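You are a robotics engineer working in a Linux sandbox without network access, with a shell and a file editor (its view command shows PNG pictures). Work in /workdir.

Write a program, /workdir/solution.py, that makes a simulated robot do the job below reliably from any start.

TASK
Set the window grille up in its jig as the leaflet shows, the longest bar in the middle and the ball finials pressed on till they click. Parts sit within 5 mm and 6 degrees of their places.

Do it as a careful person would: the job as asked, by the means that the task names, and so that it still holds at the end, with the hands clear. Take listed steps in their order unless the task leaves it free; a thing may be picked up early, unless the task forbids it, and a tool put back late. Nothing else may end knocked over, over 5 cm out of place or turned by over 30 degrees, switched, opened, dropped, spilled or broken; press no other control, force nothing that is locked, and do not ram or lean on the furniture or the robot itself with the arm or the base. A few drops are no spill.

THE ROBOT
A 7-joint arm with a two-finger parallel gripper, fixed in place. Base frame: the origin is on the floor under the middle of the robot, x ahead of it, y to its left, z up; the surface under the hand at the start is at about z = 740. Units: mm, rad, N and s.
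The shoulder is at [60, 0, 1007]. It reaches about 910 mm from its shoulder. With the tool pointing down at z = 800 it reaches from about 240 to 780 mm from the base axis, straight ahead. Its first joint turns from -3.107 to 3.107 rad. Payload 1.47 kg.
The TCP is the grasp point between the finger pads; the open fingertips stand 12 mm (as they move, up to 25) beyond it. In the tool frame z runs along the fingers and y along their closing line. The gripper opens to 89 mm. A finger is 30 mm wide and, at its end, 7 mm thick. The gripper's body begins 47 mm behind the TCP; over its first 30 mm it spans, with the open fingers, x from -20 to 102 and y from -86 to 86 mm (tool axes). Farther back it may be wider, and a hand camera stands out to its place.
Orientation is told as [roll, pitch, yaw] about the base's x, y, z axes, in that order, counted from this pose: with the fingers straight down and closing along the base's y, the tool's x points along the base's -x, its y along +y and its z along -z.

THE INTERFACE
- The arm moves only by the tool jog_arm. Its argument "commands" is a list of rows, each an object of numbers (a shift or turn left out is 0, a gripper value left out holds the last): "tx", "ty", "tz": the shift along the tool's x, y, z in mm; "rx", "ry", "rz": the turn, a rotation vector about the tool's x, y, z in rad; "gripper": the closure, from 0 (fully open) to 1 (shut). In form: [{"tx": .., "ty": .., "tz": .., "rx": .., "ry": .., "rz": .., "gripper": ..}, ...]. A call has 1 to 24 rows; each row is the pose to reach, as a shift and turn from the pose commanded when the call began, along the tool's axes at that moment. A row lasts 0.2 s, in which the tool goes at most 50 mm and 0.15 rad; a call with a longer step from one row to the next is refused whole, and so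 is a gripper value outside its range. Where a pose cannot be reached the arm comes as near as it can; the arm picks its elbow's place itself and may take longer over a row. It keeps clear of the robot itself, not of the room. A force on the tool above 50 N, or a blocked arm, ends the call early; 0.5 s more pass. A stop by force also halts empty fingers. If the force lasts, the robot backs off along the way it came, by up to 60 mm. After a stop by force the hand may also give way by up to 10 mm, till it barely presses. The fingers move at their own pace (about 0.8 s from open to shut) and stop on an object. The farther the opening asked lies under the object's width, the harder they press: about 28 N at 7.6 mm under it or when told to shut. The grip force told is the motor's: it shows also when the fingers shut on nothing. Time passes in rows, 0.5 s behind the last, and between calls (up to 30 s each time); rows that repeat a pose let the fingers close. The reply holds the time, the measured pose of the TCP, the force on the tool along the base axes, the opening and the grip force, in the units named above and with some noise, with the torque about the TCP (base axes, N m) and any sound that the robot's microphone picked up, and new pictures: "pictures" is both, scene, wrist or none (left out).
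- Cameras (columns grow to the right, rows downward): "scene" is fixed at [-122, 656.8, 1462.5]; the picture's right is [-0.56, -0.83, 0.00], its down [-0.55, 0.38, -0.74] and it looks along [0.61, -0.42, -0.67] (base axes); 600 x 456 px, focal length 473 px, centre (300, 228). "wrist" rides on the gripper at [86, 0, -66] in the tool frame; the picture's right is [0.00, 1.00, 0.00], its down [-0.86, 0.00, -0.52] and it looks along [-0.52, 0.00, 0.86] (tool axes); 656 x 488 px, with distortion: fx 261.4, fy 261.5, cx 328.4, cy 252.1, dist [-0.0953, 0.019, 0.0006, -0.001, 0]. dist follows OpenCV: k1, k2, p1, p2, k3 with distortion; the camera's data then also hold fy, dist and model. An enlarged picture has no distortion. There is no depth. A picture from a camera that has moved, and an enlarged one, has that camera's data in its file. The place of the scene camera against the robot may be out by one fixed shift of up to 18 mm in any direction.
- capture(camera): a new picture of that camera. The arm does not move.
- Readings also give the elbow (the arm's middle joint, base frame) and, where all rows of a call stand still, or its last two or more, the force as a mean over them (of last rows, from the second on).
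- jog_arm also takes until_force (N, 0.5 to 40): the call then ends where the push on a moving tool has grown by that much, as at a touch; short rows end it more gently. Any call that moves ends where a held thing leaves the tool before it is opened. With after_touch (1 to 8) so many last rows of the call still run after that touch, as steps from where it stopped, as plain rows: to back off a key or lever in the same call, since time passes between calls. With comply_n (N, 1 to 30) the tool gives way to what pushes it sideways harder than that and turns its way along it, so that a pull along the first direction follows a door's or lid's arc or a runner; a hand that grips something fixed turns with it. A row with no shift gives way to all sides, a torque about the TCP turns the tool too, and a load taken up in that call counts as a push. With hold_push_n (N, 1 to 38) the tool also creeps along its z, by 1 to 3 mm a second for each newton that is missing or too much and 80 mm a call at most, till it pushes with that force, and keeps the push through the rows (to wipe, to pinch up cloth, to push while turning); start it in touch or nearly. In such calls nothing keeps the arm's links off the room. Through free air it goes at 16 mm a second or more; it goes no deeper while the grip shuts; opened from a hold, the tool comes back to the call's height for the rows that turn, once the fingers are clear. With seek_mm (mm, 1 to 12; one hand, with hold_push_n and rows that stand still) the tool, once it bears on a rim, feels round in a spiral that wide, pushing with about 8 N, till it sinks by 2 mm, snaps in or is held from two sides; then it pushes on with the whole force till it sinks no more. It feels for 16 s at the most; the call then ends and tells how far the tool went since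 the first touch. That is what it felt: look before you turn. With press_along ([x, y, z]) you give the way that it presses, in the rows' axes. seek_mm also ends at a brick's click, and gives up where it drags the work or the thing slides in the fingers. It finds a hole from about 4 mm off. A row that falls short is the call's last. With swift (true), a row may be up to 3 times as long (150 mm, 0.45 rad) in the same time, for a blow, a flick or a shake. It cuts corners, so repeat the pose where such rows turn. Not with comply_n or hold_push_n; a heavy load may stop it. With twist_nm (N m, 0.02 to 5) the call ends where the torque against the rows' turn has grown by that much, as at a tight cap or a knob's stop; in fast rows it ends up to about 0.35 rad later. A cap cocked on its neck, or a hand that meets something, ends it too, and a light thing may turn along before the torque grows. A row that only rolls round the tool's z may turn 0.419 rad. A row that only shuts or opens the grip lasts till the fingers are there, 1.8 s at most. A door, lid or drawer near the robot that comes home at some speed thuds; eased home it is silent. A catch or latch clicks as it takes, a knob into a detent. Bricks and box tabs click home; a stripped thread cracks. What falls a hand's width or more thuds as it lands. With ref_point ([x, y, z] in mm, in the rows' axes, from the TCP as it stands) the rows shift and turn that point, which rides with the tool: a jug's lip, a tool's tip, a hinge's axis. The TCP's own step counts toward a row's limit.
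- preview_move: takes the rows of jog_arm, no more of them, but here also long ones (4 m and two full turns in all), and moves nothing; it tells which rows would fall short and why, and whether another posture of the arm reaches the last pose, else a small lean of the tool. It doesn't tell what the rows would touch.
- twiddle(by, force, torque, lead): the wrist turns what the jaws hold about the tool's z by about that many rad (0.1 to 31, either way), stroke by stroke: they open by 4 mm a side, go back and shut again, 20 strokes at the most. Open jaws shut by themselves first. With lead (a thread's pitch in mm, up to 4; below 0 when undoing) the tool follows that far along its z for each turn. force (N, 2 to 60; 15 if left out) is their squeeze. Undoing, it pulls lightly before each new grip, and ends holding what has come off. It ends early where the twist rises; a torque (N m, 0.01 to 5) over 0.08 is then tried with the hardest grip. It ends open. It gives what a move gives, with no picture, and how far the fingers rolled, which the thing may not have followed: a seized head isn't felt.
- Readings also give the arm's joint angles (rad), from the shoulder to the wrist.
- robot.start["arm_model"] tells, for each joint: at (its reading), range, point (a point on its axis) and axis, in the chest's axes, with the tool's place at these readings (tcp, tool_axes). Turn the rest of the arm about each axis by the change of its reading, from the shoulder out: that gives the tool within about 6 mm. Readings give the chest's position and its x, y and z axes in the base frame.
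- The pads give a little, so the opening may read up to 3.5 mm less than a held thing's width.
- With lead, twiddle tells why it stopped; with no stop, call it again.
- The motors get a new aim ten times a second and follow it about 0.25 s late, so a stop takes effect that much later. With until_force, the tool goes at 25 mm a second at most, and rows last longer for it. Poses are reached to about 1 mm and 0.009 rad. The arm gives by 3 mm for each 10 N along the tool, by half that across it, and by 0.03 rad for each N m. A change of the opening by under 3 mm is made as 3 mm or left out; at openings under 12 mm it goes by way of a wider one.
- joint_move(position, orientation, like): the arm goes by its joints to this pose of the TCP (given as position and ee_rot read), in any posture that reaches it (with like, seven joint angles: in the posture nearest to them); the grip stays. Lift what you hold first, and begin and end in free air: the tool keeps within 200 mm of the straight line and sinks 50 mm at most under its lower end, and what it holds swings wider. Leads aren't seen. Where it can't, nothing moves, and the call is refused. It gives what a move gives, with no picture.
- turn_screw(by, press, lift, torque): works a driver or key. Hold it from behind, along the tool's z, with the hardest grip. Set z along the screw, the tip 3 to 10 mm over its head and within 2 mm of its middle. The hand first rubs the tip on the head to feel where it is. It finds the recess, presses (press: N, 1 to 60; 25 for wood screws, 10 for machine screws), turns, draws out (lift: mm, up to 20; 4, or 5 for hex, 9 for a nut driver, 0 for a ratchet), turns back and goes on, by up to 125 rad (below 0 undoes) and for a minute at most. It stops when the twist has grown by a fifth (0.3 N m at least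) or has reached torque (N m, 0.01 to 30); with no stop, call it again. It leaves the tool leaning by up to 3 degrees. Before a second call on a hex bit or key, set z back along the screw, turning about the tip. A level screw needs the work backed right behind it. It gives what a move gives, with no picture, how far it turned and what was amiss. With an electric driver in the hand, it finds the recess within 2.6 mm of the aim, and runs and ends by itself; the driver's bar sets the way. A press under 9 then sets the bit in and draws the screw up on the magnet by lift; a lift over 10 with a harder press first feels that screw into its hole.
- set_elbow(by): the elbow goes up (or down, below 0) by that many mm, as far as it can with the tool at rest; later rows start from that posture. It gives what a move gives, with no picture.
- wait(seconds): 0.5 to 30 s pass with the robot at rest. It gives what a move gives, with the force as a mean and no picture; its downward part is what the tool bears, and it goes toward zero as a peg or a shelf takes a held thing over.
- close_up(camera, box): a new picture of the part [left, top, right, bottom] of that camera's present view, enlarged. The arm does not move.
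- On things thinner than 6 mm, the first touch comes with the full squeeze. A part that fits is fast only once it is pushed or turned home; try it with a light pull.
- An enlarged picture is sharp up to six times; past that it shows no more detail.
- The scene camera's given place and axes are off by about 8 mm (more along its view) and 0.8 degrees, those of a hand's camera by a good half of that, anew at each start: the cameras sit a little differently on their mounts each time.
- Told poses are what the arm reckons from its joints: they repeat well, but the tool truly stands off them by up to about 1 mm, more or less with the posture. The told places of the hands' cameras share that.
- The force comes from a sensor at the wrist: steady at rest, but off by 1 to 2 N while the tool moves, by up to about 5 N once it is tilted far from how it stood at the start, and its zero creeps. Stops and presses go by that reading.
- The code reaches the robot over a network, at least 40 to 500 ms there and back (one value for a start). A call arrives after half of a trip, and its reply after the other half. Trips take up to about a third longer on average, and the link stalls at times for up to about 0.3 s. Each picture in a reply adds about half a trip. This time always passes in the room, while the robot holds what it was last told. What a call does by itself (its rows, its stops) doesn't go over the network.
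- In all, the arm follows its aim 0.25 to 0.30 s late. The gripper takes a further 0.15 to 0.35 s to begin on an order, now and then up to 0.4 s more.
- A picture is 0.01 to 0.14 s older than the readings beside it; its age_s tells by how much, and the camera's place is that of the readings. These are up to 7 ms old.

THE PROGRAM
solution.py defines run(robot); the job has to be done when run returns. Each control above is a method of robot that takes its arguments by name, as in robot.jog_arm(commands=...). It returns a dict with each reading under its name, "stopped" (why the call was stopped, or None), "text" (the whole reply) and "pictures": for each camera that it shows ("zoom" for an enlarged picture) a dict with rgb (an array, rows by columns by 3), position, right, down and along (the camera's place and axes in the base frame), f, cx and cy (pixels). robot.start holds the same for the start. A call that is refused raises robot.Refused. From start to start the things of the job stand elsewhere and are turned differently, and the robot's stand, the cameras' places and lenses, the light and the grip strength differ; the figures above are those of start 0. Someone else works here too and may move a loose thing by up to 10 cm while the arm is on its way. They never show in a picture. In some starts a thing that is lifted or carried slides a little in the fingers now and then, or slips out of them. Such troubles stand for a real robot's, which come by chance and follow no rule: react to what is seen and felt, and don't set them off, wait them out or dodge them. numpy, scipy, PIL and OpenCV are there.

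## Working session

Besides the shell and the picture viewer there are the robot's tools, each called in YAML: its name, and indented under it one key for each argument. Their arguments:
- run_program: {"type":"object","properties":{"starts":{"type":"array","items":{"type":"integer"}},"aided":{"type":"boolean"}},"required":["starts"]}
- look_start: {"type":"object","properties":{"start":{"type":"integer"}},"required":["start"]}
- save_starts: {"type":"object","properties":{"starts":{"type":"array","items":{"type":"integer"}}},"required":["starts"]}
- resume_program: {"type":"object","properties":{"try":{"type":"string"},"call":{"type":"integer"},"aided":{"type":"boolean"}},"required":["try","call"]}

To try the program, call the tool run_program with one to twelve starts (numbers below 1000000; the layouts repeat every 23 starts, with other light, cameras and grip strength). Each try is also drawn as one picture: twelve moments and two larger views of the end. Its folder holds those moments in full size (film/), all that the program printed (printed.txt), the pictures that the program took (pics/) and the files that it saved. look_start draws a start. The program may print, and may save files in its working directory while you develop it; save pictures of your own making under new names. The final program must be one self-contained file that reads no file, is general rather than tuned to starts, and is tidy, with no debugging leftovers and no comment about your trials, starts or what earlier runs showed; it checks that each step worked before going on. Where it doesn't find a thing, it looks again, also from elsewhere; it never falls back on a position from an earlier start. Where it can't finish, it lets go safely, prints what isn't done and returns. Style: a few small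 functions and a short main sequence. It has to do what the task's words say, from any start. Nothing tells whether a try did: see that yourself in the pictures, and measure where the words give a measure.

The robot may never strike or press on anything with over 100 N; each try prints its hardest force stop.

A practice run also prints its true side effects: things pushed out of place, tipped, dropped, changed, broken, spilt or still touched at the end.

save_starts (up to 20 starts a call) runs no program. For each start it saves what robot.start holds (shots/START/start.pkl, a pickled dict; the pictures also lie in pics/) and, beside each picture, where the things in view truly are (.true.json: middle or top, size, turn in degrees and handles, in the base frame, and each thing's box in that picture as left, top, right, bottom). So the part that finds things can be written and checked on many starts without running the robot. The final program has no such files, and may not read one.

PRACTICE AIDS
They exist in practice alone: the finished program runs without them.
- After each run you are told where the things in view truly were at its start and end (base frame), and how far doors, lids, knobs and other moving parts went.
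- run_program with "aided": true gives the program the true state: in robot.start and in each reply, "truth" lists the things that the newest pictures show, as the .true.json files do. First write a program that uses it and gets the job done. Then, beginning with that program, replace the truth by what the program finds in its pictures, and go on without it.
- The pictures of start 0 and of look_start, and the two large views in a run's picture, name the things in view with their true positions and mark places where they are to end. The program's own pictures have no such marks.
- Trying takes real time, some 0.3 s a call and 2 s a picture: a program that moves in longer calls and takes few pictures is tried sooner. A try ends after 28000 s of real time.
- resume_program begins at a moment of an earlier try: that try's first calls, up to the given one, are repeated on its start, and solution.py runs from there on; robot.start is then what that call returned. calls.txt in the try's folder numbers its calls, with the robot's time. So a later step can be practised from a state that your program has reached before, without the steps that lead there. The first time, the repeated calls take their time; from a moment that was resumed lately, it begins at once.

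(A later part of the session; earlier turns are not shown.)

```bash
cd /workdir && cat src/a_geom.py src/b_shapes.py src/bb_parts.py
```

```text
"""Builds the window grille in its jig: rail, bars, sleeves, rail, rings, rail, finials.

Everything is found with the wrist camera. Units are mm, rad and N; poses are 4 x 4 matrices.
"""
import contextlib
import copy
import functools
import itertools

import cv2
import numpy as np
from scipy.optimize import least_squares
from scipy.spatial import cKDTree
from scipy.spatial.distance import cdist
from scipy.spatial.transform import Rotation

UP = np.array([0.0, 0.0, 1.0])


class Trouble(Exception):
    """A step did not go as planned."""


# ---------------------------------------------------------------- geometry

def pose(R=np.eye(3), p=(0, 0, 0)):
    """A pose, or a stack of poses."""
    T = np.zeros((*np.shape(p)[:-1], 4, 4))
    T[..., :3, :3], T[..., :3, 3], T[..., 3, 3] = R, p, 1
    return T


def shift(x=0.0, y=0.0, z=0.0):
    return pose(p=(x, y, z))


def turn(axis, degrees):
    k = 'xyz'.index(axis)
    i, j = (k + 1) % 3, (k + 2) % 3
    T = np.eye(4)
    T[i, i] = T[j, j] = np.cos(np.radians(degrees))
    T[j, i] = np.sin(np.radians(degrees))
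    T[i, j] = -T[j, i]
    return T


def inverse(T):
    return pose(T[:3, :3].T, -T[:3, :3].T @ T[:3, 3])


def apply(T, points):
    """Carries points along by a pose, or by each of a stack of poses."""
    points = np.asarray(points, float)
    moved = points @ np.swapaxes(T[..., :3, :3], -1, -2)
    return moved + (T[..., None, :3, 3] if T.ndim > 2 else T[:3, 3])


def unit(v):
    return v / np.maximum(np.linalg.norm(v, axis=-1, keepdims=True), 1e-9)


def rotvec(R):
    return Rotation.from_matrix(R).as_rotvec()


def matrix(vector):
    return Rotation.from_rotvec(vector).as_matrix()


def heading(v):
    return np.degrees(np.arctan2(v[1], v[0]))


def grid(*axes):
    return np.stack(np.meshgrid(*axes, indexing='ij'), -1).reshape(-1, len(axes))


DOWNWARD = turn('x', 180)


def hand(yaw, tilt):
    """Fingers down with the camera toward the heading yaw, then swung by tilt so that the camera rises."""
    return turn('z', yaw) @ DOWNWARD @ turn('y', tilt)



# ---------------------------------------------------------------- shapes

class Piece:
    """A solid along z with this outline of (radius, z): round, or square and lengthened by stretch along x and y."""

    def __init__(self, outline, stretch=None, at=(0, 0), hollow=False):
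        self.outline, self.stretch = np.array(outline, float), stretch
        self.at, self.hollow = np.array([*at, 0.0]), hollow

    def holds(self, points):
        across = np.abs(points - self.at)[..., :2]
        radius = np.linalg.norm(across, axis=-1) if self.stretch is None else (across - self.stretch).max(-1)
        return radius < np.interp(points[..., 2], *self.outline.T[::-1], left=-1e3, right=-1e3)

    def corners(self, r, z):
        return np.array([[1, 1, 1], [-1, 1, 1], [-1, -1, 1], [1, -1, 1]]) * [*(r + np.array(self.stretch)), z] + self.at

    def loop(self, r, z, step):
        """Points and directions all round the piece at this radius and height."""
        if self.stretch is not None:
            corners = self.corners(r, z)
            return np.vstack([stroke(a, b, step) for a, b in zip(corners, np.roll(corners, 1, 0))])
        angle = np.linspace(0, 2 * np.pi, int(2 * np.pi * r / step) + 6, endpoint=False)
        c, s = np.cos(angle), np.sin(angle)
        return np.c_[self.at + np.c_[r * c, r * s, z + 0 * c], -s, c, 0 * c]

    def skin(self, step):
        closed = np.r_[[[0, self.outline[0, 1]]], self.outline, [[0, self.outline[-1, 1]]]]
        rows = np.vstack([closed] + [stroke(a, b, step)[:, :2] for a, b in zip(closed, closed[1:])])
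        return np.vstack([self.loop(r, z, step)[:, :3] for r, z in rows])

    def rims(self):
        """Points and directions along the sharp edges."""
        slopes = unit(np.diff(self.outline, axis=0))
        sharp = np.r_[True, (slopes[1:] * slopes[:-1]).sum(1) < 0.9, True]
        rims = [self.loop(r, z, 1.5) for r, z in self.outline[sharp]]
        if self.stretch is not None:
            rims += [stroke(a, b, 1.5) for low, high in zip(self.outline, self.outline[1:])
                     for a, b in zip(self.corners(*low), self.corners(*high))]
        return np.vstack(rims)

    def curves(self):
        """Points and normals all over the round faces."""
        if self.stretch is not None or self.hollow:
            return np.zeros((0, 6))
        r, z, dr, dz = np.vstack([stroke(a, b, 1.5) for a, b in zip(self.outline, self.outline[1:])]).T
        return np.vstack([np.c_[self.at + np.c_[r * c, r * s, z], dz * c, dz * s, -dr]
                          for c, s in ((np.cos(a), np.sin(a)) for a in np.radians(np.arange(0, 360, 5)))])


def stroke(a, b, step):
    """Evenly spaced points between a and b, each followed by the direction."""
    count = int(np.linalg.norm(b - a) / step) + 1
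    return np.c_[a + np.outer((np.arange(count) + 0.5) / count, b - a), np.tile(unit(b - a), (count, 1))]


def block(x, y, z):
    half = np.abs([x[1] - x[0], y[1] - y[0]]) / 2
    return Piece([(half.min(), z[0]), (half.min(), z[1])], half - half.min(), (np.mean(x), np.mean(y)))


def slab(length, width, z, x=0, y=0):
    return block((x - length / 2, x + length / 2), (y - width / 2, y + width / 2), z)


class Shape:
    """Solid pieces less hollow ones."""

    def __init__(self, *pieces, step=1.5):
        self.pieces = pieces
        self.skins = [piece.skin(step) for piece in pieces if not piece.hollow]
        self.skin = np.vstack(self.skins)
        self.sample = np.random.default_rng(0).permutation(self.skin)[:600]
        self.low, self.high = self.skin.min(0), self.skin.max(0)
        self.size = np.linalg.norm(self.high - self.low)

    def edges(self):
        return np.vstack([piece.rims() for piece in self.pieces]), np.vstack([piece.curves() for piece in self.pieces])

    def tree(self):
        return cKDTree(self.skin)

    def holds(self, points):
        near = ((points >= self.low) & (points <= self.high)).all(-1)
        solid, hollow = (np.any([p.holds(points[near]) for p in self.pieces if p.hollow == h], 0) for h in (0, 1))
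        near[near] = solid & ~hollow
        return near


def fingertip(width):
    """How far the fingertips stand beyond the TCP at this opening."""
    return np.sqrt(56 ** 2 - (width / 2 - 9) ** 2) - 31.5


@functools.cache
def gripper(width, whole=True):
    """The hand at this opening; if not whole, only what its own camera can see of it."""
    gap, tip = width / 2, fingertip(width)
    pieces = [block((-20, 28), (-50, 50), (-77, -47))]
    for side in (np.array([1, 1]), np.array([-1, -1])):
        pieces += [block((-15, 15), side * (gap, gap + 7.5), (tip - 41, tip)),
                   block((-8.5, 8.5), side * (gap + 7.5, gap + 14), (tip - 41, tip - 9)),
                   block((-14, 14), side * (min(gap + 1, 15 + gap / 2), gap + 24), (-47, tip - 41)),
                   block((-9, 9), side * (gap + 14, 51 + 0.42 * width), (-75, -33))]
    if whole:
        pieces += [block((-28, 34), (-50, 50), (-110, -77)), block((-38, 38), (-50, 50), (-160, -110)),
                   block((-56, -28), (-18, 18), (-122, -82)), block((68, 110), (-16, 16), (-100, -56)),
                   block((34, 90), (-12, 12), (-135, -88)), Piece([(58, -190), (58, -150)]),
                   Piece([(48, -300), (48, -190)])]
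    return Shape(*pieces, step=5.0)


@functools.cache
def hand_points(width, held_width):
    """Points on the hand at this opening, with the fingers as long as they get when they close to the other width."""
    body = gripper(width).skin
    body = body + np.outer(body[:, 2] > -5, [0, 0, max(fingertip(held_width) - fingertip(width), 0)])
    return np.r_[body[body[:, 2] > -78], body[body[:, 2] <= -78][::4]]


@functools.cache
def envelope():
    """Points on the hand, with the fingers at any opening."""
    return np.vstack([hand_points(89, 89)] + [p[p[:, 2] > -47] for p in (hand_points(15, 15), hand_points(52, 52))])


# ---------------------------------------------------------------- the parts and the workplace

PITCH, SLACK = 58, 9
STATIONS = PITCH * np.arange(-2, 3)
JIG_TOP, SOCKET_FLOOR = 44, 14
UPRIGHT, ON_SIDE, TOPPLED = np.eye(4), turn('y', 90), turn('y', 84)


class Kind:
    """A sort of thing: its shape, the colour it is told by, and its rests as (attitude, heights of the support).

    It is looked for in steps of cell mm, and believed in once its edges match better than sure.
    """

    def __init__(self, name, shape, colour, rests, spins=(), grips=(), cell=3.0, sure=0.3):
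        self.name, self.shape, self.colour, self.cell, self.sure = name, shape, colour, cell, sure
        self.spins = np.array(spins)
        self.grips = [grip for grip in grips if not shape.holds(apply(inverse(grip.held), grip.body)).any()]
        self.rests = [shift(z=height - apply(attitude, shape.skin)[:, 2].min()) @ attitude
                      for attitude, heights in rests for height in heights]


class Thing:
    def __init__(self, kind, T):
        self.kind, self.shape, self.T, self.examined = kind, kind.shape, T, False

    @property
    def place(self):
        return self.T[:3, 3]

    @property
    def middle(self):
        return apply(self.T, (self.shape.low + self.shape.high) / 2)

    @property
    def points(self):
        return apply(self.T, self.shape.sample)

    @property
    def socketed(self):
        """Whether this is a bar that stands in a socket."""
        return self.kind in BARS and self.T[2, 2] > 0.997

    @property
    def fallen(self):
        return self.kind in BARS and not self.socketed

    @property
    def foot(self):
        return np.r_[self.middle[:2], self.points[:, 2].min()]


def spins(count, reversible=False):
    """The turns that leave a part looking the same."""
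    return [turn('z', 360 * k / count) @ turn('y', end) for k in range(count) for end in (0, 180)[:1 + reversible]]


class Hold:
    """A part's pose in the hand, and the width that the fingers have on it."""

    def __init__(self, held, width):
        self.held, self.width, self.points = held, width, hand_points(width + SLACK, width)

    def shortfall(self, T, terrain):
        """How far above this pose the hand has to stop."""
        depth = terrain.depths(apply(T, self.points))[:, 0].max()
        return depth + min(0.2 + depth / 10, 1.5) if depth > 0 else 0.0


class Grip(Hold):
    """A way to take a part lying in this attitude: the pads close on the anchor, at most depth under it."""

    def __init__(self, attitude, width, anchor, yaw, tilt, depth, cost=0.0, beyond=0.0):
        down, tip = -hand(yaw, tilt)[2, :3], fingertip(width)
        pad, corner = np.array([0, 0, tip - 12 + beyond]), np.array([15 * np.sign(down[0]), 0, tip])
        pad += max((corner - pad) @ down - depth, 0) * down
        super().__init__(inverse(shift(*anchor) @ hand(yaw, tilt) @ shift(*-pad)) @ attitude, width)
        self.attitude, self.cost, self.body = attitude, cost, self.points[self.points[:, 2] < -30]

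    def clears(self, thing, T):
        """Whether the hand can come down to this pose with no more than its fingers near the thing."""
        way = apply(T, self.body) + UP * np.arange(0, 120, 6)[:, None, None]
        return not thing.shape.holds(apply(inverse(thing.T), way.reshape(-1, 3))).any()


def bar_shape(length):
    return Shape(Piece([(4, -length), (5, 1 - length), (5, -14), (3.5, -11)], (0, 0)),
                 Piece([(3.45, -11), (3.45, -1.5), (2, 0)]))


def bar_kind(name, length):
    grips = [Grip(UPRIGHT, 10, (0, 0, -26), 0, tilt, 30) for tilt in range(-60, 51, 10)]
    grips += [Grip(ON_SIDE, 10, (-60, 0, 0), yaw, tilt, 4) for yaw in (0, 180) for tilt in range(-50, 51, 10)]
    grips += [Grip(ON_SIDE, 10, (x, 0, 0), yaw, tilt, 4, 1.5) for x in (-35, -90, -120, -150) for yaw in (0, 180)
              for tilt in (-45, -20, 0, 20, 45)]
    rests = [(UPRIGHT, [SOCKET_FLOOR]), (ON_SIDE, [0, 10])]
    return Kind(name, bar_shape(length), 'iron', rests, spins(4), grips, sure=0.43)


def fixture_kind(name, length, width, *pieces):
    return Kind(name, Shape(slab(length, width, (0, 10)), *pieces), 'pale', [(UPRIGHT, [0])], cell=6.0, sure=0.25)


BARS = bar_kind('short bar', 181), bar_kind('medium bar', 206), bar_kind('long bar', 231)
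SHORT_BAR, MEDIUM_BAR, LONG_BAR = BARS
TENON = Kind('tenon', bar_shape(15.2), 'steel', [])
RAIL = Kind(
    'rail', Shape(slab(270, 22, (-4, 4)), *[
        Piece([(7, -4.01), (5.6, -2.6), (5.6, 2.6), (7, 4.01)], (0, 0), (x, 0), True) for x in STATIONS]),
    'steel', [(UPRIGHT, [22, 0, 10])], spins(2, True),
    [Grip(UPRIGHT, 22, (x, 0, 0), 0, tilt, depth, ((x / 40) ** 2 + abs(tilt) / 80) * (9 + abs(tilt)) / depth / 2)
     for x in (0, -20, 20, -30, 30, -40, 40) for tilt in range(-40, 41, 5) for depth in (3, 9)], cell=4.0, sure=0.38)
SLEEVE = Kind(
    'sleeve', Shape(Piece([(10.5, -30), (10.5, -10), (12.3, -8), (11.4, -6.5), (13, 0), (11.4, 6.5),
                           (12.3, 8), (10.5, 10), (10.5, 30)]),
                    Piece([(8.7, -30.01), (7.7, -29), (7.7, 29), (8.7, 30.01)], hollow=True)),
    'iron', [(UPRIGHT, [0, 10]), (ON_SIDE, [0, 10])], spins(24, True),
    [Grip(UPRIGHT, 21, (0, 0, 21), 0, tilt, 10) for tilt in (-55, -45, -38, -32, -20, 0, 30, 45, 55, 65)]
    + [Grip(ON_SIDE, 21, (x, 0, 0), 0, tilt, 9) for x in (-22, 22) for tilt in range(-50, 51, 10)])
RING = Kind(
    'ring', Shape(Piece([(23, -8), (23, 8)]), Piece([(19.5, -8.01), (19.5, 8.01)], hollow=True)),
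    'steel', [(ON_SIDE, [0, 10]), (UPRIGHT, [0, 10])], spins(72, True),
    [Grip(ON_SIDE, 16, (0, 0, 0), 90, 0, 30, beyond=22)]
    + [Grip(ON_SIDE, 46, (0, 0, 0), 0, tilt, 8, 1) for tilt in (-35, 0, 35)]
    + [Grip(UPRIGHT, 46, (0, 0, 0), 0, tilt, 6.5) for tilt in range(-60, 61, 15)], sure=0.33)
BALL = [(11.3 * np.cos(a), 11.3 * np.sin(a)) for a in np.radians(range(-40, 91, 5))]
FINIAL = Kind(
    'finial', Shape(Piece([(5.7, -10.5)] + BALL), Piece([(8.2, -22.8), (9.15, -21.8), (9.15, -11.5), (8.2, -10.5)])),
    'brass', [(TOPPLED, [0, 10]), (UPRIGHT, [0])], spins(24),
    [Grip(TOPPLED, 23, (0, 0, 0), yaw + skew, tilt, 10, abs(skew) / 12) for yaw in (0, 180) for skew in (0, -20, 20)
     for tilt in (-50, -40, -30, -20, 0, 20, 30, 40, 50)]
    + [Grip(TOPPLED, 34, (-5.5, y, 0), yaw, tilt, 8, 1) for y in (-9, 0, 9) for yaw in (90, 270)
       for tilt in (-35, 0, 35, 55)]
    + [Grip(UPRIGHT, 23, (0, 0, 0), 0, tilt, 12, 4) for tilt in (-40, -20, 0, 20)])

JIG = fixture_kind('jig', 340, 79, slab(300, 43, (10, JIG_TOP)), *[
    Piece([(5.2, SOCKET_FLOOR), (5.2, JIG_TOP - 0.9), (6.1, JIG_TOP + 0.01)], (0, 0), (x, 0), True) for x in STATIONS],
    *[slab(14, 43, (JIG_TOP, 50), x) for x in (-143, 143)],
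    *[slab(35, 10, (JIG_TOP, 50), x, y) for x in (-118.5, 118.5) for y in (-16.5, 16.5)])
BAR_RACK = fixture_kind('bar rack', 256, 52, slab(232, 30, (10, 44)))
RAIL_RACK = fixture_kind('rail rack', 200, 160, *[slab(11, 140, (10, 22), x) for x in (-81, 81)])
CRADLE = fixture_kind('ring cradle', 310, 40, *[slab(6, 24, (10, 15), 76.7 * k + x) for k in np.arange(-1.5, 2)
                                                for x in (-20, 20)])
PEG_BOARD = fixture_kind('peg board', 240, 40, *[Piece([(2.5, 10), (2.5, 17)], at=(48 * k, 0)) for k in range(-2, 3)])
LEAFLET = Kind('leaflet', Shape(slab(4, 420, (0, 297)), step=2.0), 'paper', [(turn('y', 33), [2])], cell=12.0)
GRILLE = Kind('grille', Shape(slab(270, 26, (JIG_TOP, 245))), 'iron', [])

STOCK = {LEAFLET: 1, FINIAL: 5, RAIL: 3, RING: 4, LONG_BAR: 1, MEDIUM_BAR: 2, SHORT_BAR: 2, SLEEVE: 3,
         JIG: 1, RAIL_RACK: 1, CRADLE: 1, PEG_BOARD: 1, BAR_RACK: 1}
MAP_LOW, MAP_HIGH = np.array([-400.0, -1100.0]), np.array([1300.0, 1300.0])
```

```bash
cd /workdir && cat src/c_arm.py src/f_plan.py
```

```text
# ---------------------------------------------------------------- the arm

class Kinematics:
    """Forward and inverse kinematics for whole stacks of postures."""

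    def __init__(self, start):
        model, chest = start['arm_model'], np.array(start['chest position'])
        self.at = np.array(model['at'])
        self.points, self.axes = np.array(model['point']) + chest, unit(np.array(model['axis']))
        self.tool = pose(matrix(rotvec(np.array(model['tool_axes']).T)), model['tcp'] + chest)
        self.cross = np.array([np.cross(np.eye(3), axis) for axis in self.axes])
        self.shoulder = self.points[0]
        ranges = np.array(model['range'])
        self.low = np.maximum(ranges[:, 0] + 0.15, [-9, -0.62, -1.2, 0.65, -2.4, -1.2, -9])
        self.high = np.minimum(ranges[:, 1] - 0.15, [9, 1.6, 1.2, 2.93, 2.4, 2.3, 9])

    def forward(self, q):
        """The tool's poses, and the points and axes of the joints."""
        R, t = np.tile(np.eye(3), (len(q), 1, 1)), np.zeros((len(q), 3))
        points, axes = [], []
        for point, axis, K, angle in zip(self.points, self.axes, self.cross, (q - self.at).T[..., None, None]):
            points.append(R @ point + t)
            axes.append(R @ axis)
            R = R @ (np.eye(3) + np.sin(angle) * K + (1 - np.cos(angle)) * (K @ K))
            t = points[-1] - R @ point
        return pose(R, t) @ self.tool, np.stack(points, 1), np.stack(axes, 1)

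    def follow(self, goals, q, steps=14, relax=0):
        """Postures near q for the goals, and which of them get there; relax steps also ease the posture."""
        for step in range(steps + relax):
            T, points, axes = self.forward(q)
            error = np.c_[(goals - T)[:, :3, 3] / 300, rotvec(goals[:, :3, :3] @ T[:, :3, :3].swapaxes(1, 2))]
            Jt = np.concatenate([np.cross(axes, T[:, None, :3, 3] - points) / 300, axes], 2)
            J = Jt.swapaxes(1, 2)
            ease = (step < relax) * (0.6 * (np.clip(q, self.low + 0.25, self.high - 0.25) - q)
                                     - q * [0, 0, 0.15, 0, 0.02, 0, 0])
            rest = error[..., None] - J @ ease[..., None]
            change = ease + (Jt @ np.linalg.solve(J @ Jt + 5e-4 * np.eye(6), rest))[..., 0]
            change *= np.minimum(1, 0.4 / (np.abs(change).max(1, keepdims=True) + 1e-9))
            q = np.clip(q + change, self.low, self.high)
        return q, np.linalg.norm(error, axis=1) < 0.003

    def strain(self, q):
        """How awkward the postures are."""
        near_limit = q - np.clip(q, self.low + 0.3, self.high - 0.3)
        straight_wrist = np.exp(-(q[..., 5] / 0.25) ** 2)
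        return 8 * (near_limit ** 2).sum(-1) + 3 * straight_wrist + q ** 2 @ [0, 0, 0.6, 0, 0.1, 0, 0.03]

    def solve(self, goals):
        """The easiest elbow-up posture for each goal, and its strain (infinite out of reach)."""
        seeds = np.array([[0, 0, 0, 2, a, 1, b] for a, b in ((0, 0), (0.5, 2), (-0.5, -2))], float)
        wrist = apply(goals, [[0, 0, -250]])[:, 0] - self.shoulder
        q = np.tile(seeds, (len(goals), 1))
        q[:, 0] = np.repeat(np.arctan2(wrist[:, 1], wrist[:, 0]), len(seeds))
        q, reached = self.follow(np.repeat(goals, len(seeds), 0), q, 8, 24)
        strain = np.where(reached, self.strain(q), np.inf).reshape(len(goals), -1)
        return q[np.arange(len(goals)) * len(seeds) + strain.argmin(1)], strain.min(1)

    def links(self, q):
        """Points along the middle of the forearm."""
        _, points, axes = self.forward(q)
        elbow, wrist = points[:, 3], points[:, 5]
        return np.concatenate([np.linspace(a, wrist, 9, axis=1) for a in (elbow, wrist - 340 * axes[:, 4])], 1)


def twist(start, goal):
    """The shift and the turn from one pose to another, along the first one's axes."""
    way = inverse(start) @ goal
    return np.r_[way[:3, 3], rotvec(way[:3, :3])]


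def row(step):
    return dict(zip(('tx', 'ty', 'tz', 'rx', 'ry', 'rz'), step.tolist()))


class Arm:
    """The robot's calls in terms of poses.

    aim is the pose last commanded, at the pose last measured, and scene the place where the fingers were last at work.
    """

    def __init__(self, robot):
        self.robot, self.kin, self.clicks, self.scene = robot, Kinematics(robot.start), 0, None
        self.read(robot.start)
        self.aim = self.at

    def read(self, reply):
        R = Rotation.from_euler('xyz', reply['ee_rot']).as_matrix() @ np.diag([-1.0, 1.0, -1.0])
        self.at, self.q = pose(R, reply['position']), np.array(reply['joint angles'])
        self.opening, self.force = reply['opening'], np.array(reply['force'])
        self.text, self.scene = reply['text'], self.at[:3, 3] if self.opening < 80 else self.scene
        self.clicks += 'snap' in self.text
        self.stopped = bool(reply['stopped']) or 'out of reach' in self.text

    def call(self, control, **arguments):
        try:
            return getattr(self.robot, control)(**arguments)
        except self.robot.Refused as refusal:
            raise Trouble(f'the robot refused a call ({refusal})') from None

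    def jog(self, goal, speed=150.0, rest=0, **guards):
        """Moves the tool along a straight line at that speed (mm/s); False if it is stopped on the way."""
        while True:
            start, way = self.aim, twist(self.aim, goal)
            total = int(max(np.linalg.norm(way[:3]) / (0.2 * speed), np.linalg.norm(way[3:]) / 0.1)) + 1
            shares = np.arange(1, min(total, 24 - rest) + 1) / total
            rows = [row(way * share) for share in np.r_[shares, [shares[-1]] * rest]]
            self.read(self.call('jog_arm', commands=rows, **guards))
            share = shares[-1]
            if self.stopped:
                share = twist(start, self.at)[:3] @ way[:3] / max(way[:3] @ way[:3], 1e-9)
            self.aim = start @ pose(matrix(way[3:] * share), way[:3] * share)
            if self.stopped and "row's line" not in self.text:
                self.aim = self.at
            if self.stopped or share == 1:
                return not self.stopped

    def trail(self, poses):
        """Takes the tool through poses that lie close together."""
        for stretch in np.array_split(poses, len(poses) // 24 + 1):
            self.read(self.call('jog_arm', commands=[row(twist(self.aim, T)) for T in stretch]))
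            self.aim = self.at if self.stopped else stretch[-1]
            if self.stopped:
                raise Trouble('a move was cut short')

    def swing(self, q):
        """Goes to a posture by the joints, in stretches short enough to keep to the planned way."""
        for posture in np.linspace(self.q, q, int(np.abs(q - self.q).max() / 1.1) + 2)[1:]:
            T = self.kin.forward(posture[None])[0][0]
            angles = Rotation.from_matrix(T[:3, :3] @ np.diag([-1.0, 1.0, -1.0])).as_euler('xyz')
            try:
                self.read(self.robot.joint_move(position=T[:3, 3].tolist(), orientation=angles.tolist(),
                                                like=posture.tolist()))
                self.aim = self.at if self.stopped else T
            except self.robot.Refused:
                all(self.jog(T) for T in self.kin.forward(np.linspace(self.q, posture, 9))[0][1:])
            if self.stopped:
                raise Trouble('a move was cut short')

    def set_fingers(self, width):
        closure = float(np.clip(1 - width / 89, 0, 1))
        self.read(self.call('jog_arm', commands=[{'gripper': closure}]))

    def seek(self):
        """Feels round under a light downward push until what is held sinks."""
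        down = (-self.at[2, :3]).tolist()
        self.read(self.call('jog_arm', commands=[{'tz': 0.0}] * 4, hold_push_n=10, seek_mm=5, press_along=down))
        self.aim = self.at

    def pause(self, seconds=0.5):
        self.read(self.call('wait', seconds=seconds))



# ---------------------------------------------------------------- keeping clear of things

class Terrain:
    """The heights of all that stands in the way, widened by margins of 1.5, 3, 6, 12 and 24 mm."""

    def __init__(self, things, height):
        tops, levels = np.zeros(((MAP_HIGH - MAP_LOW) / 1.5).astype(int), 'f4'), []
        self.height, self.last = height, np.array(tops.shape) - 1
        for thing in things:
            points = apply(thing.T, thing.shape.skin)
            np.maximum.at(tops, self.cells(points), points[:, 2].astype('f4'))
        for step in range(1, 17):
            tops = cv2.dilate(tops, cv2.getStructuringElement((cv2.MORPH_CROSS, cv2.MORPH_RECT)[step % 2], (3, 3)))
            if step in (1, 2, 4, 8, 16):
                levels.append(np.maximum(tops + 0.6 * step, height + 0.6))
        self.levels = np.dstack(levels)

    def cells(self, points):
        return tuple(np.moveaxis(np.clip(np.round((points[..., :2] - MAP_LOW) / 1.5), 0, self.last).astype(int), -1, 0))

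    def depths(self, points):
        """How far each point lies under each of the levels."""
        return self.levels[self.cells(points)] - points[..., 2:]

    def headroom(self, points):
        """How far the points have to rise before they can travel, also over small parts that have strayed."""
        return max(self.depths(points)[..., 3].max(), self.height + 55 - points[..., 2].min())

    def crowding(self, points):
        """How hemmed in the points are: infinitely, if they would hit something."""
        counts = (self.depths(points) > 0).sum(0)
        return np.inf if counts[0] else np.sqrt(counts[1:]) @ [0.5, 0.12, 0.04, 0.015]


class Pilot(Arm):
    """An arm that finds its own way; load holds points on the carried part, in the tool's frame."""

    def __init__(self, robot):
        super().__init__(robot)
        self.load, self.wrist = np.zeros((0, 3)), robot.start['pictures']['wrist']
        self.camera, self.luck = inverse(self.at) @ camera_pose(self.wrist), np.random.default_rng(0)

    @property
    def points(self):
        width = round(self.opening)
        return np.r_[envelope() if width > 80 else hand_points(width, width), self.load]

    def apart(self, points):
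        """Whether the points keep away from the robot's own column."""
        return np.linalg.norm(points[..., :2] - self.kin.shoulder[:2], axis=-1).min() > 110

    def links_free(self, q, terrain):
        around = np.array([[0, 0, -60], [40, 0, -40], [-40, 0, -40], [0, 40, -40], [0, -40, -40]])
        return terrain.depths(self.kin.links(q)[:, :, None] + around)[..., 4].max((1, 2)) < 0

    def rate(self, poses, points, terrain, rise=0.0):
        """The posture for each pose of the tool, and the cost of getting there from rise mm above."""
        costs, highs, postures = np.full(len(poses), np.inf), np.array(poses), np.zeros((len(poses), 7))
        for k, (T, spots) in enumerate(zip(poses, itertools.cycle(points))):
            if T[2, 2] < -0.25 and self.apart(spots := apply(T, spots)):
                costs[k] = terrain.crowding(spots) + 1 + T[2, 2]
                highs[k, 2, 3] += max(rise, terrain.headroom(spots[::3]) + 12)
        free = np.isfinite(costs)
        if free.any():
            postures[free], strain = self.kin.solve(np.array(poses)[free])
            above, reached = self.kin.follow(highs[free], postures[free])
            reached &= self.links_free(postures[free], terrain)
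            costs[free] += np.where(reached, np.maximum(strain, self.kin.strain(above)), np.inf)
        return postures, costs

    def passable(self, a, b, terrain):
        """Whether the arm can go by its joints from one posture to the other."""
        for step in (0.2, 0.02):
            postures = np.linspace(a, b, int(np.abs(a - b).max() / step) + 2)
            points = apply(self.kin.forward(postures)[0], self.points[::3])
            if terrain.headroom(points) > 0 or not self.apart(points) or not self.links_free(postures, terrain).all():
                return False
        return True

    def exits(self, T, q, terrain, winding):
        """Ways out of a pose, as the pose straight above it to begin with and the postures to go through from there."""
        least = max(terrain.headroom(apply(T, self.points)) + 12, 0)
        poses = np.array([shift(z=least + more) @ T for more in (0, 50, 110, 180)])
        postures, reached = self.kin.follow(poses, np.tile(q, (len(poses), 1)))
        exits = [(T, [q]) for T, q in zip(poses[reached], postures[reached])] or [(T, [q])]
        if winding:
            T, (q,) = exits[-1]
            inward = unit((self.kin.shoulder - T[:3, 3]) * [1, 1, 0])
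            goals = np.array([shift(*UP * up + inward * pull) @ T for up in (0, 50, 120, 200, 300)
                              for pull in (0, 80, 200, -100)])
            postures, reached = self.kin.follow(goals, np.tile(q, (len(goals), 1)), 8, 10)
            others = np.clip(q + self.luck.normal(0, 0.35, (40, 7)), self.kin.low, self.kin.high)
            others = others[self.kin.forward(others)[0][:, 2, 3] > T[2, 3] + 40]
            exits += [(T, [q, via]) for via in np.r_[postures[reached], others] if self.passable(q, via, terrain)]
        return exits

    def routes(self, T, q, terrain):
        """Free ways to the pose, as the pose to rise to and the postures to go through, the short ones first."""
        for winding in (False, True):
            ways = itertools.product(self.exits(self.aim, self.q, terrain, winding), self.exits(T, q, terrain, winding))
            for (leave, out), (_, back) in sorted(ways, key=lambda way: np.linalg.norm(
                    np.diff([self.q, *way[0][1], *way[1][1][::-1], q], axis=0), axis=1).sum()):
                if self.passable(out[-1], back[-1], terrain):
                    yield leave, out[1:] + back[::-1]

    def slide(self, T, speed):
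        if np.abs(self.aim - T).max() > 0.02 and not self.jog(T, speed):
            raise Trouble('the hand was stopped on its way')

    def rise(self, terrain, points=None):
        """Lifts the tool straight up until it is clear of everything, as far as the arm can."""
        if (lift := terrain.headroom(apply(self.at, self.points if points is None else points))) > -7:
            self.jog(shift(z=lift + 12) @ self.aim, 100)

    def spread(self, width, terrain):
        """Lifts the empty hand until the fingers are free to move, and sets them to that opening."""
        self.rise(terrain, envelope())
        if abs(self.opening - width) > 1:
            self.set_fingers(width)

    def skim(self, T, q, terrain):
        """Carries the load to a place over this pose, gently and no higher than need be, if the arm can go that way."""
        poses = self.kin.forward(np.linspace(self.q, q, 21))[0]
        strides = np.array([twist(a, b) for a, b in zip(poses, poses[1:])]) / np.repeat([20, 0.08], 3)
        postures = np.linspace(self.q, q, int(20 * np.linalg.norm(strides, axis=1).max()) + 2)
        poses, order = self.kin.forward(postures)[0], np.arange(len(postures))
        floors = poses[:, 2, 3] + [terrain.headroom(points) + 12 for points in apply(poses, self.points)]
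        floors[-1] = max(floors[-1], T[2, 3])
        poses[:, 2, 3] = (floors - 30 * (np.abs(order - order[:, None]) - 1).clip(0)).max(1)
        postures, reached = self.kin.follow(poses, postures)
        smooth = reached.all() and np.abs(np.diff(postures, axis=0)).max() < 0.25
        if smooth and self.links_free(postures, terrain).all() and self.apart(apply(poses, self.points[::3])):
            self.slide(poses[0], 100)
            if np.abs(postures[:, 5]).min() > 0.15:
                return self.trail(poses[1:])
            for posture in postures[2::2]:
                self.swing(posture)

    def go(self, T, q, terrain):
        """Takes the tool to a pose, in a posture like q, over the top of all that is in between."""
        if len(self.load):
            self.skim(T, q, terrain)
        for leave, postures in self.routes(T, q, terrain):
            if leave[2, 3] > self.aim[2, 3] + 3:
                self.slide(leave, 100)
            for posture in postures:
                if np.abs(posture - self.q).max() > 0.015:
                    self.swing(posture)
            return self.slide(T, 80)
        raise Trouble('there is no free way for the arm')

    def settle(self, T):
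        """Nudges the tool until it is measured at this pose."""
        for _ in range(2):
            if not self.jog(T @ inverse(self.at) @ self.aim, 40, rest=1):
                raise Trouble('the hand was stopped on its way')

    def face(self, point, sight, distance, terrain):
        """Brings the camera to look at a point from about that far, as nearly along sight as it can."""
        poses = np.array([hand(yaw, tilt) for yaw in range(0, 360, 15) for tilt in range(-45, 61, 15)] * 3)
        cameras, extra = poses @ self.camera, np.repeat([0, 50, 120], len(poses) // 3)
        sights = cameras[:, :3, :3] @ unit(np.array([0, -0.15, 1]))
        poses[:, :3, 3] = point - sights * (distance + extra[:, None]) - cameras[:, :3, 3]
        lines = point - sights[:, None] * np.linspace(45, distance, 25)[:, None]
        blind = (terrain.depths(lines)[..., 1] > 0).any(1)
        wishes = 6 * np.linalg.norm(sights - unit(sight), axis=1) + extra / 80 + 2.5 * blind
        best = wishes.argsort()[:120]
        postures, costs = self.rate(poses[best], [np.r_[self.points[::2], self.points[::6] + [0, 0, 20]]], terrain)
        k = np.argmin(costs + wishes[best])
        if not np.isfinite(costs[k]):
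            raise Trouble('there is nowhere to look from')
        self.go(poses[best][k], postures[k], terrain)

    def view(self, mount=np.eye(4), points=None):
        """A picture of the wrist camera, enlarged round the points if there are any."""
        self.pause()
        if points is None:
            return View(self.call('capture', camera='wrist')['pictures']['wrist'], self.at, self.opening, mount)
        seen = apply(inverse(self.at @ self.camera @ mount), points)
        seen = np.c_[np.clip(seen[:, :2] / seen[:, 2:].clip(1), -1.4, 1.4), np.ones(len(seen))]
        still, distortion = np.zeros(3), np.array(self.wrist['dist'])
        pixels = cv2.projectPoints(seen, still, still, lens(self.wrist), distortion)[0][:, 0]
        size = np.array(self.wrist['rgb'].shape[1::-1])
        half = size / 2 * np.clip(((np.ptp(pixels, axis=0) + 40) / size).max(), 0.17, 0.8)
        middle = np.clip((pixels.min(0) + pixels.max(0)) / 2, half, size - half)
        box = np.r_[middle - half, middle + half].round().astype(int).tolist()
        return View(self.call('close_up', camera='wrist', box=box)['pictures']['zoom'], self.at, self.opening, mount)
```

```bash
cd /workdir && cat src/d_vision.py
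```

```text
# ---------------------------------------------------------------- pictures

CONTRAST = np.array([[0.4, 0.4, 0.2], [1.2, 0.0, -1.2]], 'f4').T


def lens(picture):
    return np.array([[picture['f'], 0, picture['cx'] - 0.5], [0, picture.get('fy', picture['f']), picture['cy'] - 0.5],
                     [0, 0, 1]])


def camera_pose(picture):
    return pose(matrix(rotvec(np.array([picture[axis] for axis in ('right', 'down', 'along')]).T)), picture['position'])


class View:
    """A picture of the wrist camera, rid of its distortion; mount is the camera's true pose against the told one."""

    def __init__(self, picture, tool, opening, mount=np.eye(4)):
        self.f, rgb = picture['f'], picture['rgb']
        self.K = lens(picture)
        if 'dist' in picture:
            self.K[:2, 2] *= 1.08
            maps = cv2.initUndistortRectifyMap(lens(picture), np.array(picture['dist']), None, self.K,
                                               (int(1.08 * rgb.shape[1]), int(1.08 * rgb.shape[0])), cv2.CV_32FC1)
            rgb = cv2.remap(rgb, *maps, cv2.INTER_CUBIC, borderMode=cv2.BORDER_REPLICATE)
        self.rgb = cv2.GaussianBlur(rgb.astype('f4'), (0, 0), 0.7)
        self.told = camera_pose(picture)
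        self.hand, self.T = (gripper(round(opening), False), tool), self.told @ mount

    @property
    def eye(self):
        return self.T[:3, 3]

    @property
    def tint(self):
        """Each pixel's warmth and yellowness."""
        return np.log(self.rgb + 4) @ np.array([[1, 0, -1], [-0.6, 1, -0.4]], 'f4').T

    def carried(self, tool):
        """The same picture as if the hand had taken it at this pose."""
        view = copy.copy(self)
        view.hand, view.T = (self.hand[0], tool), tool @ inverse(self.hand[1]) @ self.T
        return view

    def project(self, points):
        seen = apply(inverse(self.T), points) @ self.K.T
        return np.clip(seen[..., :2] / np.maximum(seen[..., 2:], 1e-3), -2e4, 2e4).astype('f4')

    def shows(self, points, border=4):
        pixels = self.project(points)
        return ((pixels > border) & (pixels < np.array(self.rgb.shape[1::-1]) - border)).all(-1)

    def remoteness(self, thing):
        """The distance to the thing, made greater as far as it is out of sight."""
        points = thing.points[:40]
        seen = self.shows(points) & ~hidden(points, self.eye, [self.hand])
        return np.linalg.norm(points - self.eye, axis=1).mean() / (seen.mean() + 0.01)

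    def onto(self, image, low, high, cell, z):
        """The image as it falls on a rectangle at the level z; rows run along x and columns along y."""
        plane = np.array([[0, cell, low[0]], [cell, 0, low[1]], [0, 0, z], [0, 0, 1]])
        size = [int((b - a) / cell) for a, b in zip(low, high)][::-1]
        return cv2.warpPerspective(image, self.K @ inverse(self.T)[:3] @ plane, size,
                                   flags=cv2.INTER_LINEAR | cv2.WARP_INVERSE_MAP)

    def floor_points(self, z):
        """Where each pixel's line of sight meets the level z."""
        way = grid(*map(np.arange, self.rgb.shape[:2]), [1])[:, [1, 0, 2]] @ (self.T[:3, :3] @ np.linalg.inv(self.K)).T
        return (self.eye + way * (self.eye[2] - z) / np.maximum(-way[:, 2:], 1e-3)).reshape(self.rgb.shape)

    def uncovered(self, things=()):
        """1 where the picture shows neither the hand nor one of these things."""
        mask = np.ones(self.rgb.shape[:2], 'f4')
        for shape, T in [self.hand] + [(thing.shape, thing.T) for thing in things]:
            for skin in shape.skins:
                points = apply(T, skin[::1 + len(skin) // 2000])
                pixels = self.project(points[(points - self.eye) @ self.T[:3, 2] > 15])
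                if len(pixels):
                    cv2.fillConvexPoly(mask, cv2.convexHull(pixels.round().astype('i4')), 0)
        return cv2.erode(mask, np.ones((3, 3)))

    def likeness(self, colour, wood):
        """From -1 to 1, how much each pixel has that colour; wood is the tint of the bench."""
        warm, yellow = (self.tint - wood).astype('f4').transpose(2, 0, 1)
        grey = self.rgb.mean(2) + 4
        woody = np.minimum(0.14 - np.abs(warm - 0.02), 0.002 * (grey - 30)) / 0.04
        steel = (-warm - 0.15) / 0.08
        if colour == 'iron':
            value = np.maximum(steel, (np.log(cv2.medianBlur(grey.clip(0, 255).astype('u1'), 91) / grey) - 0.33) / 0.15)
        elif colour == 'paper':
            white = np.minimum((-warm - 0.1) / 0.05, (grey / np.median(np.r_[grey[woody > 0], 99]) - 1.15) / 0.1)
            value = cv2.morphologyEx(white, cv2.MORPH_CLOSE, np.ones((25, 25)))
        elif colour == 'pale':
            pale, bare = yellow + 0.01 * np.log(grey), (woody > 0) * self.uncovered()
            around = cv2.blur(pale * bare, (121, 121)) / (cv2.blur(bare, (121, 121)) + 1e-6)
            value = cv2.GaussianBlur((pale - around) * bare, (0, 0), 1.2) / 0.025
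        else:
            value = {'wood': woody, 'steel': steel, 'brass': (warm + 8 * yellow - 0.52) / 0.2}[colour]
        return np.clip(value, -1, 1).astype('f4')


def calibrate(views, wood, height):
    """The camera's mount and the bench's height that make the marks on the bench coincide in all views."""
    marks, pairs = [], []
    for view in views:
        sheet = (view.eye[:2] - 480, view.eye[:2] + 480, 1.5, height)
        bare = cv2.blur(view.likeness('wood', wood), (15, 15)) * cv2.erode(view.uncovered(), np.ones((41, 41))) > 0.7
        found, looks = cv2.SIFT_create(1200, contrastThreshold=0.008).detectAndCompute(
            view.onto(view.rgb.mean(2), *sheet).astype('u1'), view.onto(bare.astype('u1'), *sheet))
        if len(found) > 10:
            marks.append((view, np.array([[*sheet[0] + 1.5 * np.flip(f.pt), height] for f in found]), looks))
    for (a, at_a, looks_a), (b, at_b, looks_b) in itertools.combinations(marks, 2):
        best = cv2.BFMatcher().knnMatch(looks_a, looks_b, 2, mask=(cdist(at_a, at_b) < 40).astype('u1'))
        pairs += [[(v.told, apply(inverse(v.T), p)) for v, p in ((a, at_a[m[0].queryIdx]), (b, at_b[m[0].trainIdx]))]
                  for m in best if len(m) == 2 and m[0].distance < min(0.7 * m[1].distance, 260)]
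    if len(pairs) < 200:
        raise Trouble('too few marks on the bench to gauge the camera by')
    told, rays = (np.array([[end[k] for end in pair] for pair in pairs[::1 + len(pairs) // 4000]]) for k in (0, 1))

    def mismatch(x):
        T = told @ pose(matrix(x[3:6] / 200), x[:3])
        way = (T[..., :3, :3] @ rays[..., None])[..., 0]
        hit = T[..., :2, 3] + way[..., :2] * (height + x[6] - T[..., 2, 3:]) / way[..., 2:]
        return (hit[:, 0] - hit[:, 1]).ravel()

    x = np.zeros(7)
    for scale in (3, 0.6):
        x = least_squares(mismatch, x, loss='cauchy', f_scale=scale).x
    return pose(matrix(x[3:6] / 200), x[:3]), height + x[6]


# ---------------------------------------------------------------- fitting a thing's edges to pictures

def hidden(points, eye, solids):
    """Which of the points cannot be seen from the eye for one of the solids, given as (shape, pose)."""
    covered, shares = np.zeros(len(points), bool), np.linspace(0.02, 0.99, 30) ** 1.5
    for shape, T in solids:
        start, way = apply(inverse(T), points), unit(eye - points) @ T[:3, :3] + 1e-9
        walls = (np.array([[shape.low], [shape.high]]) - start) / way
        near, far = walls.min(0).max(1).clip(1.2), walls.max(0).min(1).clip(None, np.linalg.norm(eye - points, axis=1))
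        hit = (near < far) & ~covered
        if hit.any():
            steps = near[hit, None] + np.outer((far - near)[hit], shares)
            covered[hit] = shape.holds(start[hit, None] + way[hit, None] * steps[..., None]).any(1)
    return covered


def outline(thing, view, others, count=900):
    """Points on the edges of the thing that the view shows, and the directions across these edges."""
    rims, curves = (np.c_[apply(thing.T, e[:, :3]), e[:, 3:] @ thing.T[:3, :3].T] for e in thing.shape.edges)
    rims[:, 3:] = np.cross(rims[:, 3:], unit(rims[:, :3] - view.eye))
    grazed = np.abs((unit(curves[:, :3] - view.eye) * curves[:, 3:]).sum(1)) < 0.044
    edges = np.r_[rims[np.linalg.norm(rims[:, 3:], axis=1) > 0.15], curves[grazed]]
    edges = edges[view.shows(edges[:, :3])]
    points, across = np.hsplit(edges[::1 + len(edges) // count], 2)
    solids = [view.hand] + [(other.shape, other.T) for other in [thing, *others]]
    seen = ~hidden(points + 0.08 * across, view.eye, solids)
    return points[seen], unit(across[seen])


def edge_profiles(view, points, across, reach):
    """The edges in the picture up to reach mm to either side of each point: their offsets and their clearness."""
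    pixel = np.linalg.norm(points - view.eye, axis=1, keepdims=True) / view.f
    step = np.maximum(0.6 * pixel, reach / 24)
    along = np.cross(across, unit(points - view.eye)) * np.maximum(1.2 * pixel, 0.35)
    line = points[:, None] + (step * np.arange(-26, 27))[..., None] * across[:, None]
    colours = sum(cv2.remap(view.rgb, view.project(line + k * along[:, None]), None, cv2.INTER_LINEAR,
                            borderMode=cv2.BORDER_REPLICATE) for k in (-1, 0, 1)) / 3
    slope = np.linalg.norm((colours[:, 2:] - colours[:, :-2]) @ CONTRAST, axis=2)
    left, mid, right = slope[:, :-2], slope[:, 1:-1], slope[:, 2:]
    peak = (mid > left) & (mid >= right)
    offsets = np.arange(-24, 25) + peak * 0.5 * (right - left) / np.maximum(2 * mid - left - right, 1e-6)
    return offsets * step, peak * mid ** 2 / (mid ** 2 + (2 + 3 * np.median(slope)) ** 2), pixel


def align(thing, views, others, spread, frame, moved, reach, search):
    """One linear step of a fit: the shift and turn in the frame that lay the edges on the pictures', and the match."""
    rows = []
    for view in views:
        points, across = outline(thing, view, others, 1200 // len(views))
        if len(points) > 15:
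            levers = np.c_[across @ frame[:3, :3], np.cross(points - frame[:3, 3], across) @ frame[:3, :3]]
            rows.append((levers, *edge_profiles(view, points, across, reach)))
    if not rows:
        return np.zeros(6), 0.0
    J, offsets, clear, pixel = (np.concatenate(column) for column in zip(*rows))
    x, blur, scaled = np.zeros(6), np.hypot(reach / 7, pixel), J * spread
    telling = (scaled @ np.linalg.inv(scaled.T @ scaled + 0.003 * len(J) * np.eye(6)) * scaled).sum(1)
    say = 0.5 * telling / telling.sum() + 0.5 / len(J)
    if search:
        tries = np.random.default_rng(0).normal(size=(3000, 6)) * spread * np.linspace(0, 1.3, 3000)[:, None]
        bins = np.linspace(-reach, reach, 33)
        votes = np.array([(clear * np.exp(-0.5 * ((offsets - b) / blur) ** 2)).max(1) for b in bins])
        votes[[0, -1]] = votes.mean()
        cells = np.clip(tries @ J.T / reach * 16 + 16.5, 0, 32).astype(int)
        x = tries[np.argmax(votes[cells, np.arange(len(J))] @ say - 0.004 * ((tries / spread) ** 2).sum(1))]
    for width in np.geomspace(reach / 5, 0.2, 10):
        weights = clear * np.exp(-0.5 * ((offsets - (J @ x)[:, None]) / np.hypot(width, 0.7 * pixel)) ** 2)
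        total = weights.sum(1) + 1e-9
        trust = total / (total + 0.25) * 40 / len(J) / (0.15 + 0.3 * pixel[:, 0]) ** 2
        x = np.linalg.solve(J.T * trust @ J + np.diag(spread ** -2),
                            J.T * trust @ ((weights * offsets).sum(1) / total) - moved / spread ** 2)
    return x, weights.max(1) @ say


def fit(thing, views, others, shifts, turns, frame=None):
    """Moves the thing to where the views show it, by about these shifts (mm) and turns (degrees) in the frame.

    Returns how well its edges then match, from 0 to 1.
    """
    frame = shift(*thing.middle) if frame is None else frame
    spread, moved = np.r_[shifts, np.radians(turns)] + 1e-6, np.zeros(6)
    lever = np.linalg.norm(thing.points - frame[:3, 3], axis=1).max()
    wide = np.clip(2.2 * max(max(shifts), spread[3:].max() * lever), 2.5, 30)
    for reach, search in ((wide, True), (max(wide / 3, 2), wide > 9), (1.5, False)):
        x, match = align(thing, views, others, spread, frame, moved, reach, search)
        thing.T = frame @ pose(matrix(x[3:]), x[:3]) @ inverse(frame) @ thing.T
        frame, moved = frame @ shift(*x[:3]), moved + x
    return match


def lookalikes(thing):
    """The thing's pose and those that are easily taken for it."""
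    T, about = thing.T, shift(*thing.place)
    yaws = [turn('z', yaw) for yaw in range(0, 360, 30)]
    if thing.kind is FINIAL:
        lying = about @ TOPPLED if T[2, 2] > 0.8 else T
        return [T if T[2, 2] > 0.8 else about] + [about @ yaw @ inverse(about) @ lying for yaw in yaws]
    if thing.kind in BARS:
        return [T @ turn('z', yaw) for yaw in range(0, 90, 15)]
    return [T]


class Evidence:
    """Close views of a thing among others, and the means to tell from them where exactly it is."""

    def __init__(self, thing, views, bench):
        self.thing, self.views, self.others, self.floor = thing, views, bench.around(thing), bench.height
        self.colours = [view.likeness(thing.kind.colour, bench.wood) > 0 for view in views]

    def sight(self, guess):
        """The share of the guess that is in sight, and the share of that which has the right colour."""
        points, solids, right = guess.points[:60], [(other.shape, other.T) for other in self.others], []
        for view, colour in zip(self.views, self.colours):
            seen = points[view.shows(points) & ~hidden(points, view.eye, solids + [view.hand])]
            right += list(colour[tuple(view.project(seen).round().astype(int).T[::-1])])
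        return len(right) / len(points) / len(self.views), sum(right) / max(len(right), 1)

    def credit(self, guess, match):
        """The match, lessened as far as the part would be unseen, off colour, afloat, or in the bench or a fixture."""
        if not guess.kind.grips:
            return match
        points, (seen, right) = guess.points, self.sight(guess)
        near = [(other, apply(inverse(other.T), points)) for other in self.others
                if np.linalg.norm(other.middle - guess.middle) < (other.shape.size + guess.shape.size) / 2 + 5]
        inside = [other.shape.holds(spots + 2 * UP) for other, spots in near if not other.kind.grips]
        gaps = [other.shape.tree.query(spots, distance_upper_bound=5)[0].min() for other, spots in near]
        sunk = 0 if guess.socketed else np.any(inside + [points[:, 2] < self.floor - 2], 0).mean()
        afloat = min(gaps + [guess.foot[2] - self.floor]) > 5
        return match * min(seen / 0.5, 1) * min(right / 0.35, 1) - sunk - 0.15 * afloat

    def choose(self, shifts, turns):
        """Fits the thing from each of the poses that look like its own, keeps the best and returns its match."""
        guesses = [Thing(self.thing.kind, T) for T in lookalikes(self.thing)]
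        matches = [fit(guess, self.views, self.others, shifts, turns) for guess in guesses]
        best = np.argmax([self.credit(guess, match) for guess, match in zip(guesses, matches)])
        self.thing.T = guesses[best].T
        return matches[best]

    def search(self):
        """Tries poses at random round that of a part which may lie askew, and keeps one that matches clearly better."""
        luck, thing, shape = np.random.default_rng(0), self.thing, self.thing.shape
        centre, extent = shift(*(shape.low + shape.high) / 2), shape.high - shape.low
        play = np.minimum(20 / np.linalg.norm(extent * (1 - np.eye(3)), axis=1), 0.35)

        def refit(guess, scale):
            return fit(guess, self.views, self.others, (scale,) * 3, np.degrees(play) * scale / 6, guess.T @ centre)

        best = self.credit(guess := Thing(thing.kind, thing.T), refit(guess, 1)) + 0.04
        for wild in (1.6, 0.8, 0.4) * 7:
            jolt = pose(matrix(luck.normal(0, wild * play)), luck.normal(0, 0.75 * wild * np.sqrt(extent)))
            refit(guess := Thing(thing.kind, thing.T @ centre @ jolt @ inverse(centre)), 3)
            if (value := self.credit(guess, refit(guess, 1))) > best:
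                best, thing.T = value, guess.T

    def weigh(self):
        """Moves the thing to where it is seen, and tells how credible it is there."""
        thing, yaw = self.thing, min(12, 500 / self.thing.shape.size)
        rise, lean = (3, yaw / 4) if thing.kind.grips else (0.1, 0.02)
        self.choose((3, 3, rise), (lean, lean, yaw))
        if thing.kind.grips and not thing.socketed:
            self.search()
        match = self.choose((1, 1, rise / 3), (lean, lean, yaw / 2))
        singly = [fit(Thing(thing.kind, thing.T), [view], self.others, (0.8,) * 3, (0.1,) * 3) for view in self.views]
        return self.credit(thing, max(match, np.mean(singly)))
```

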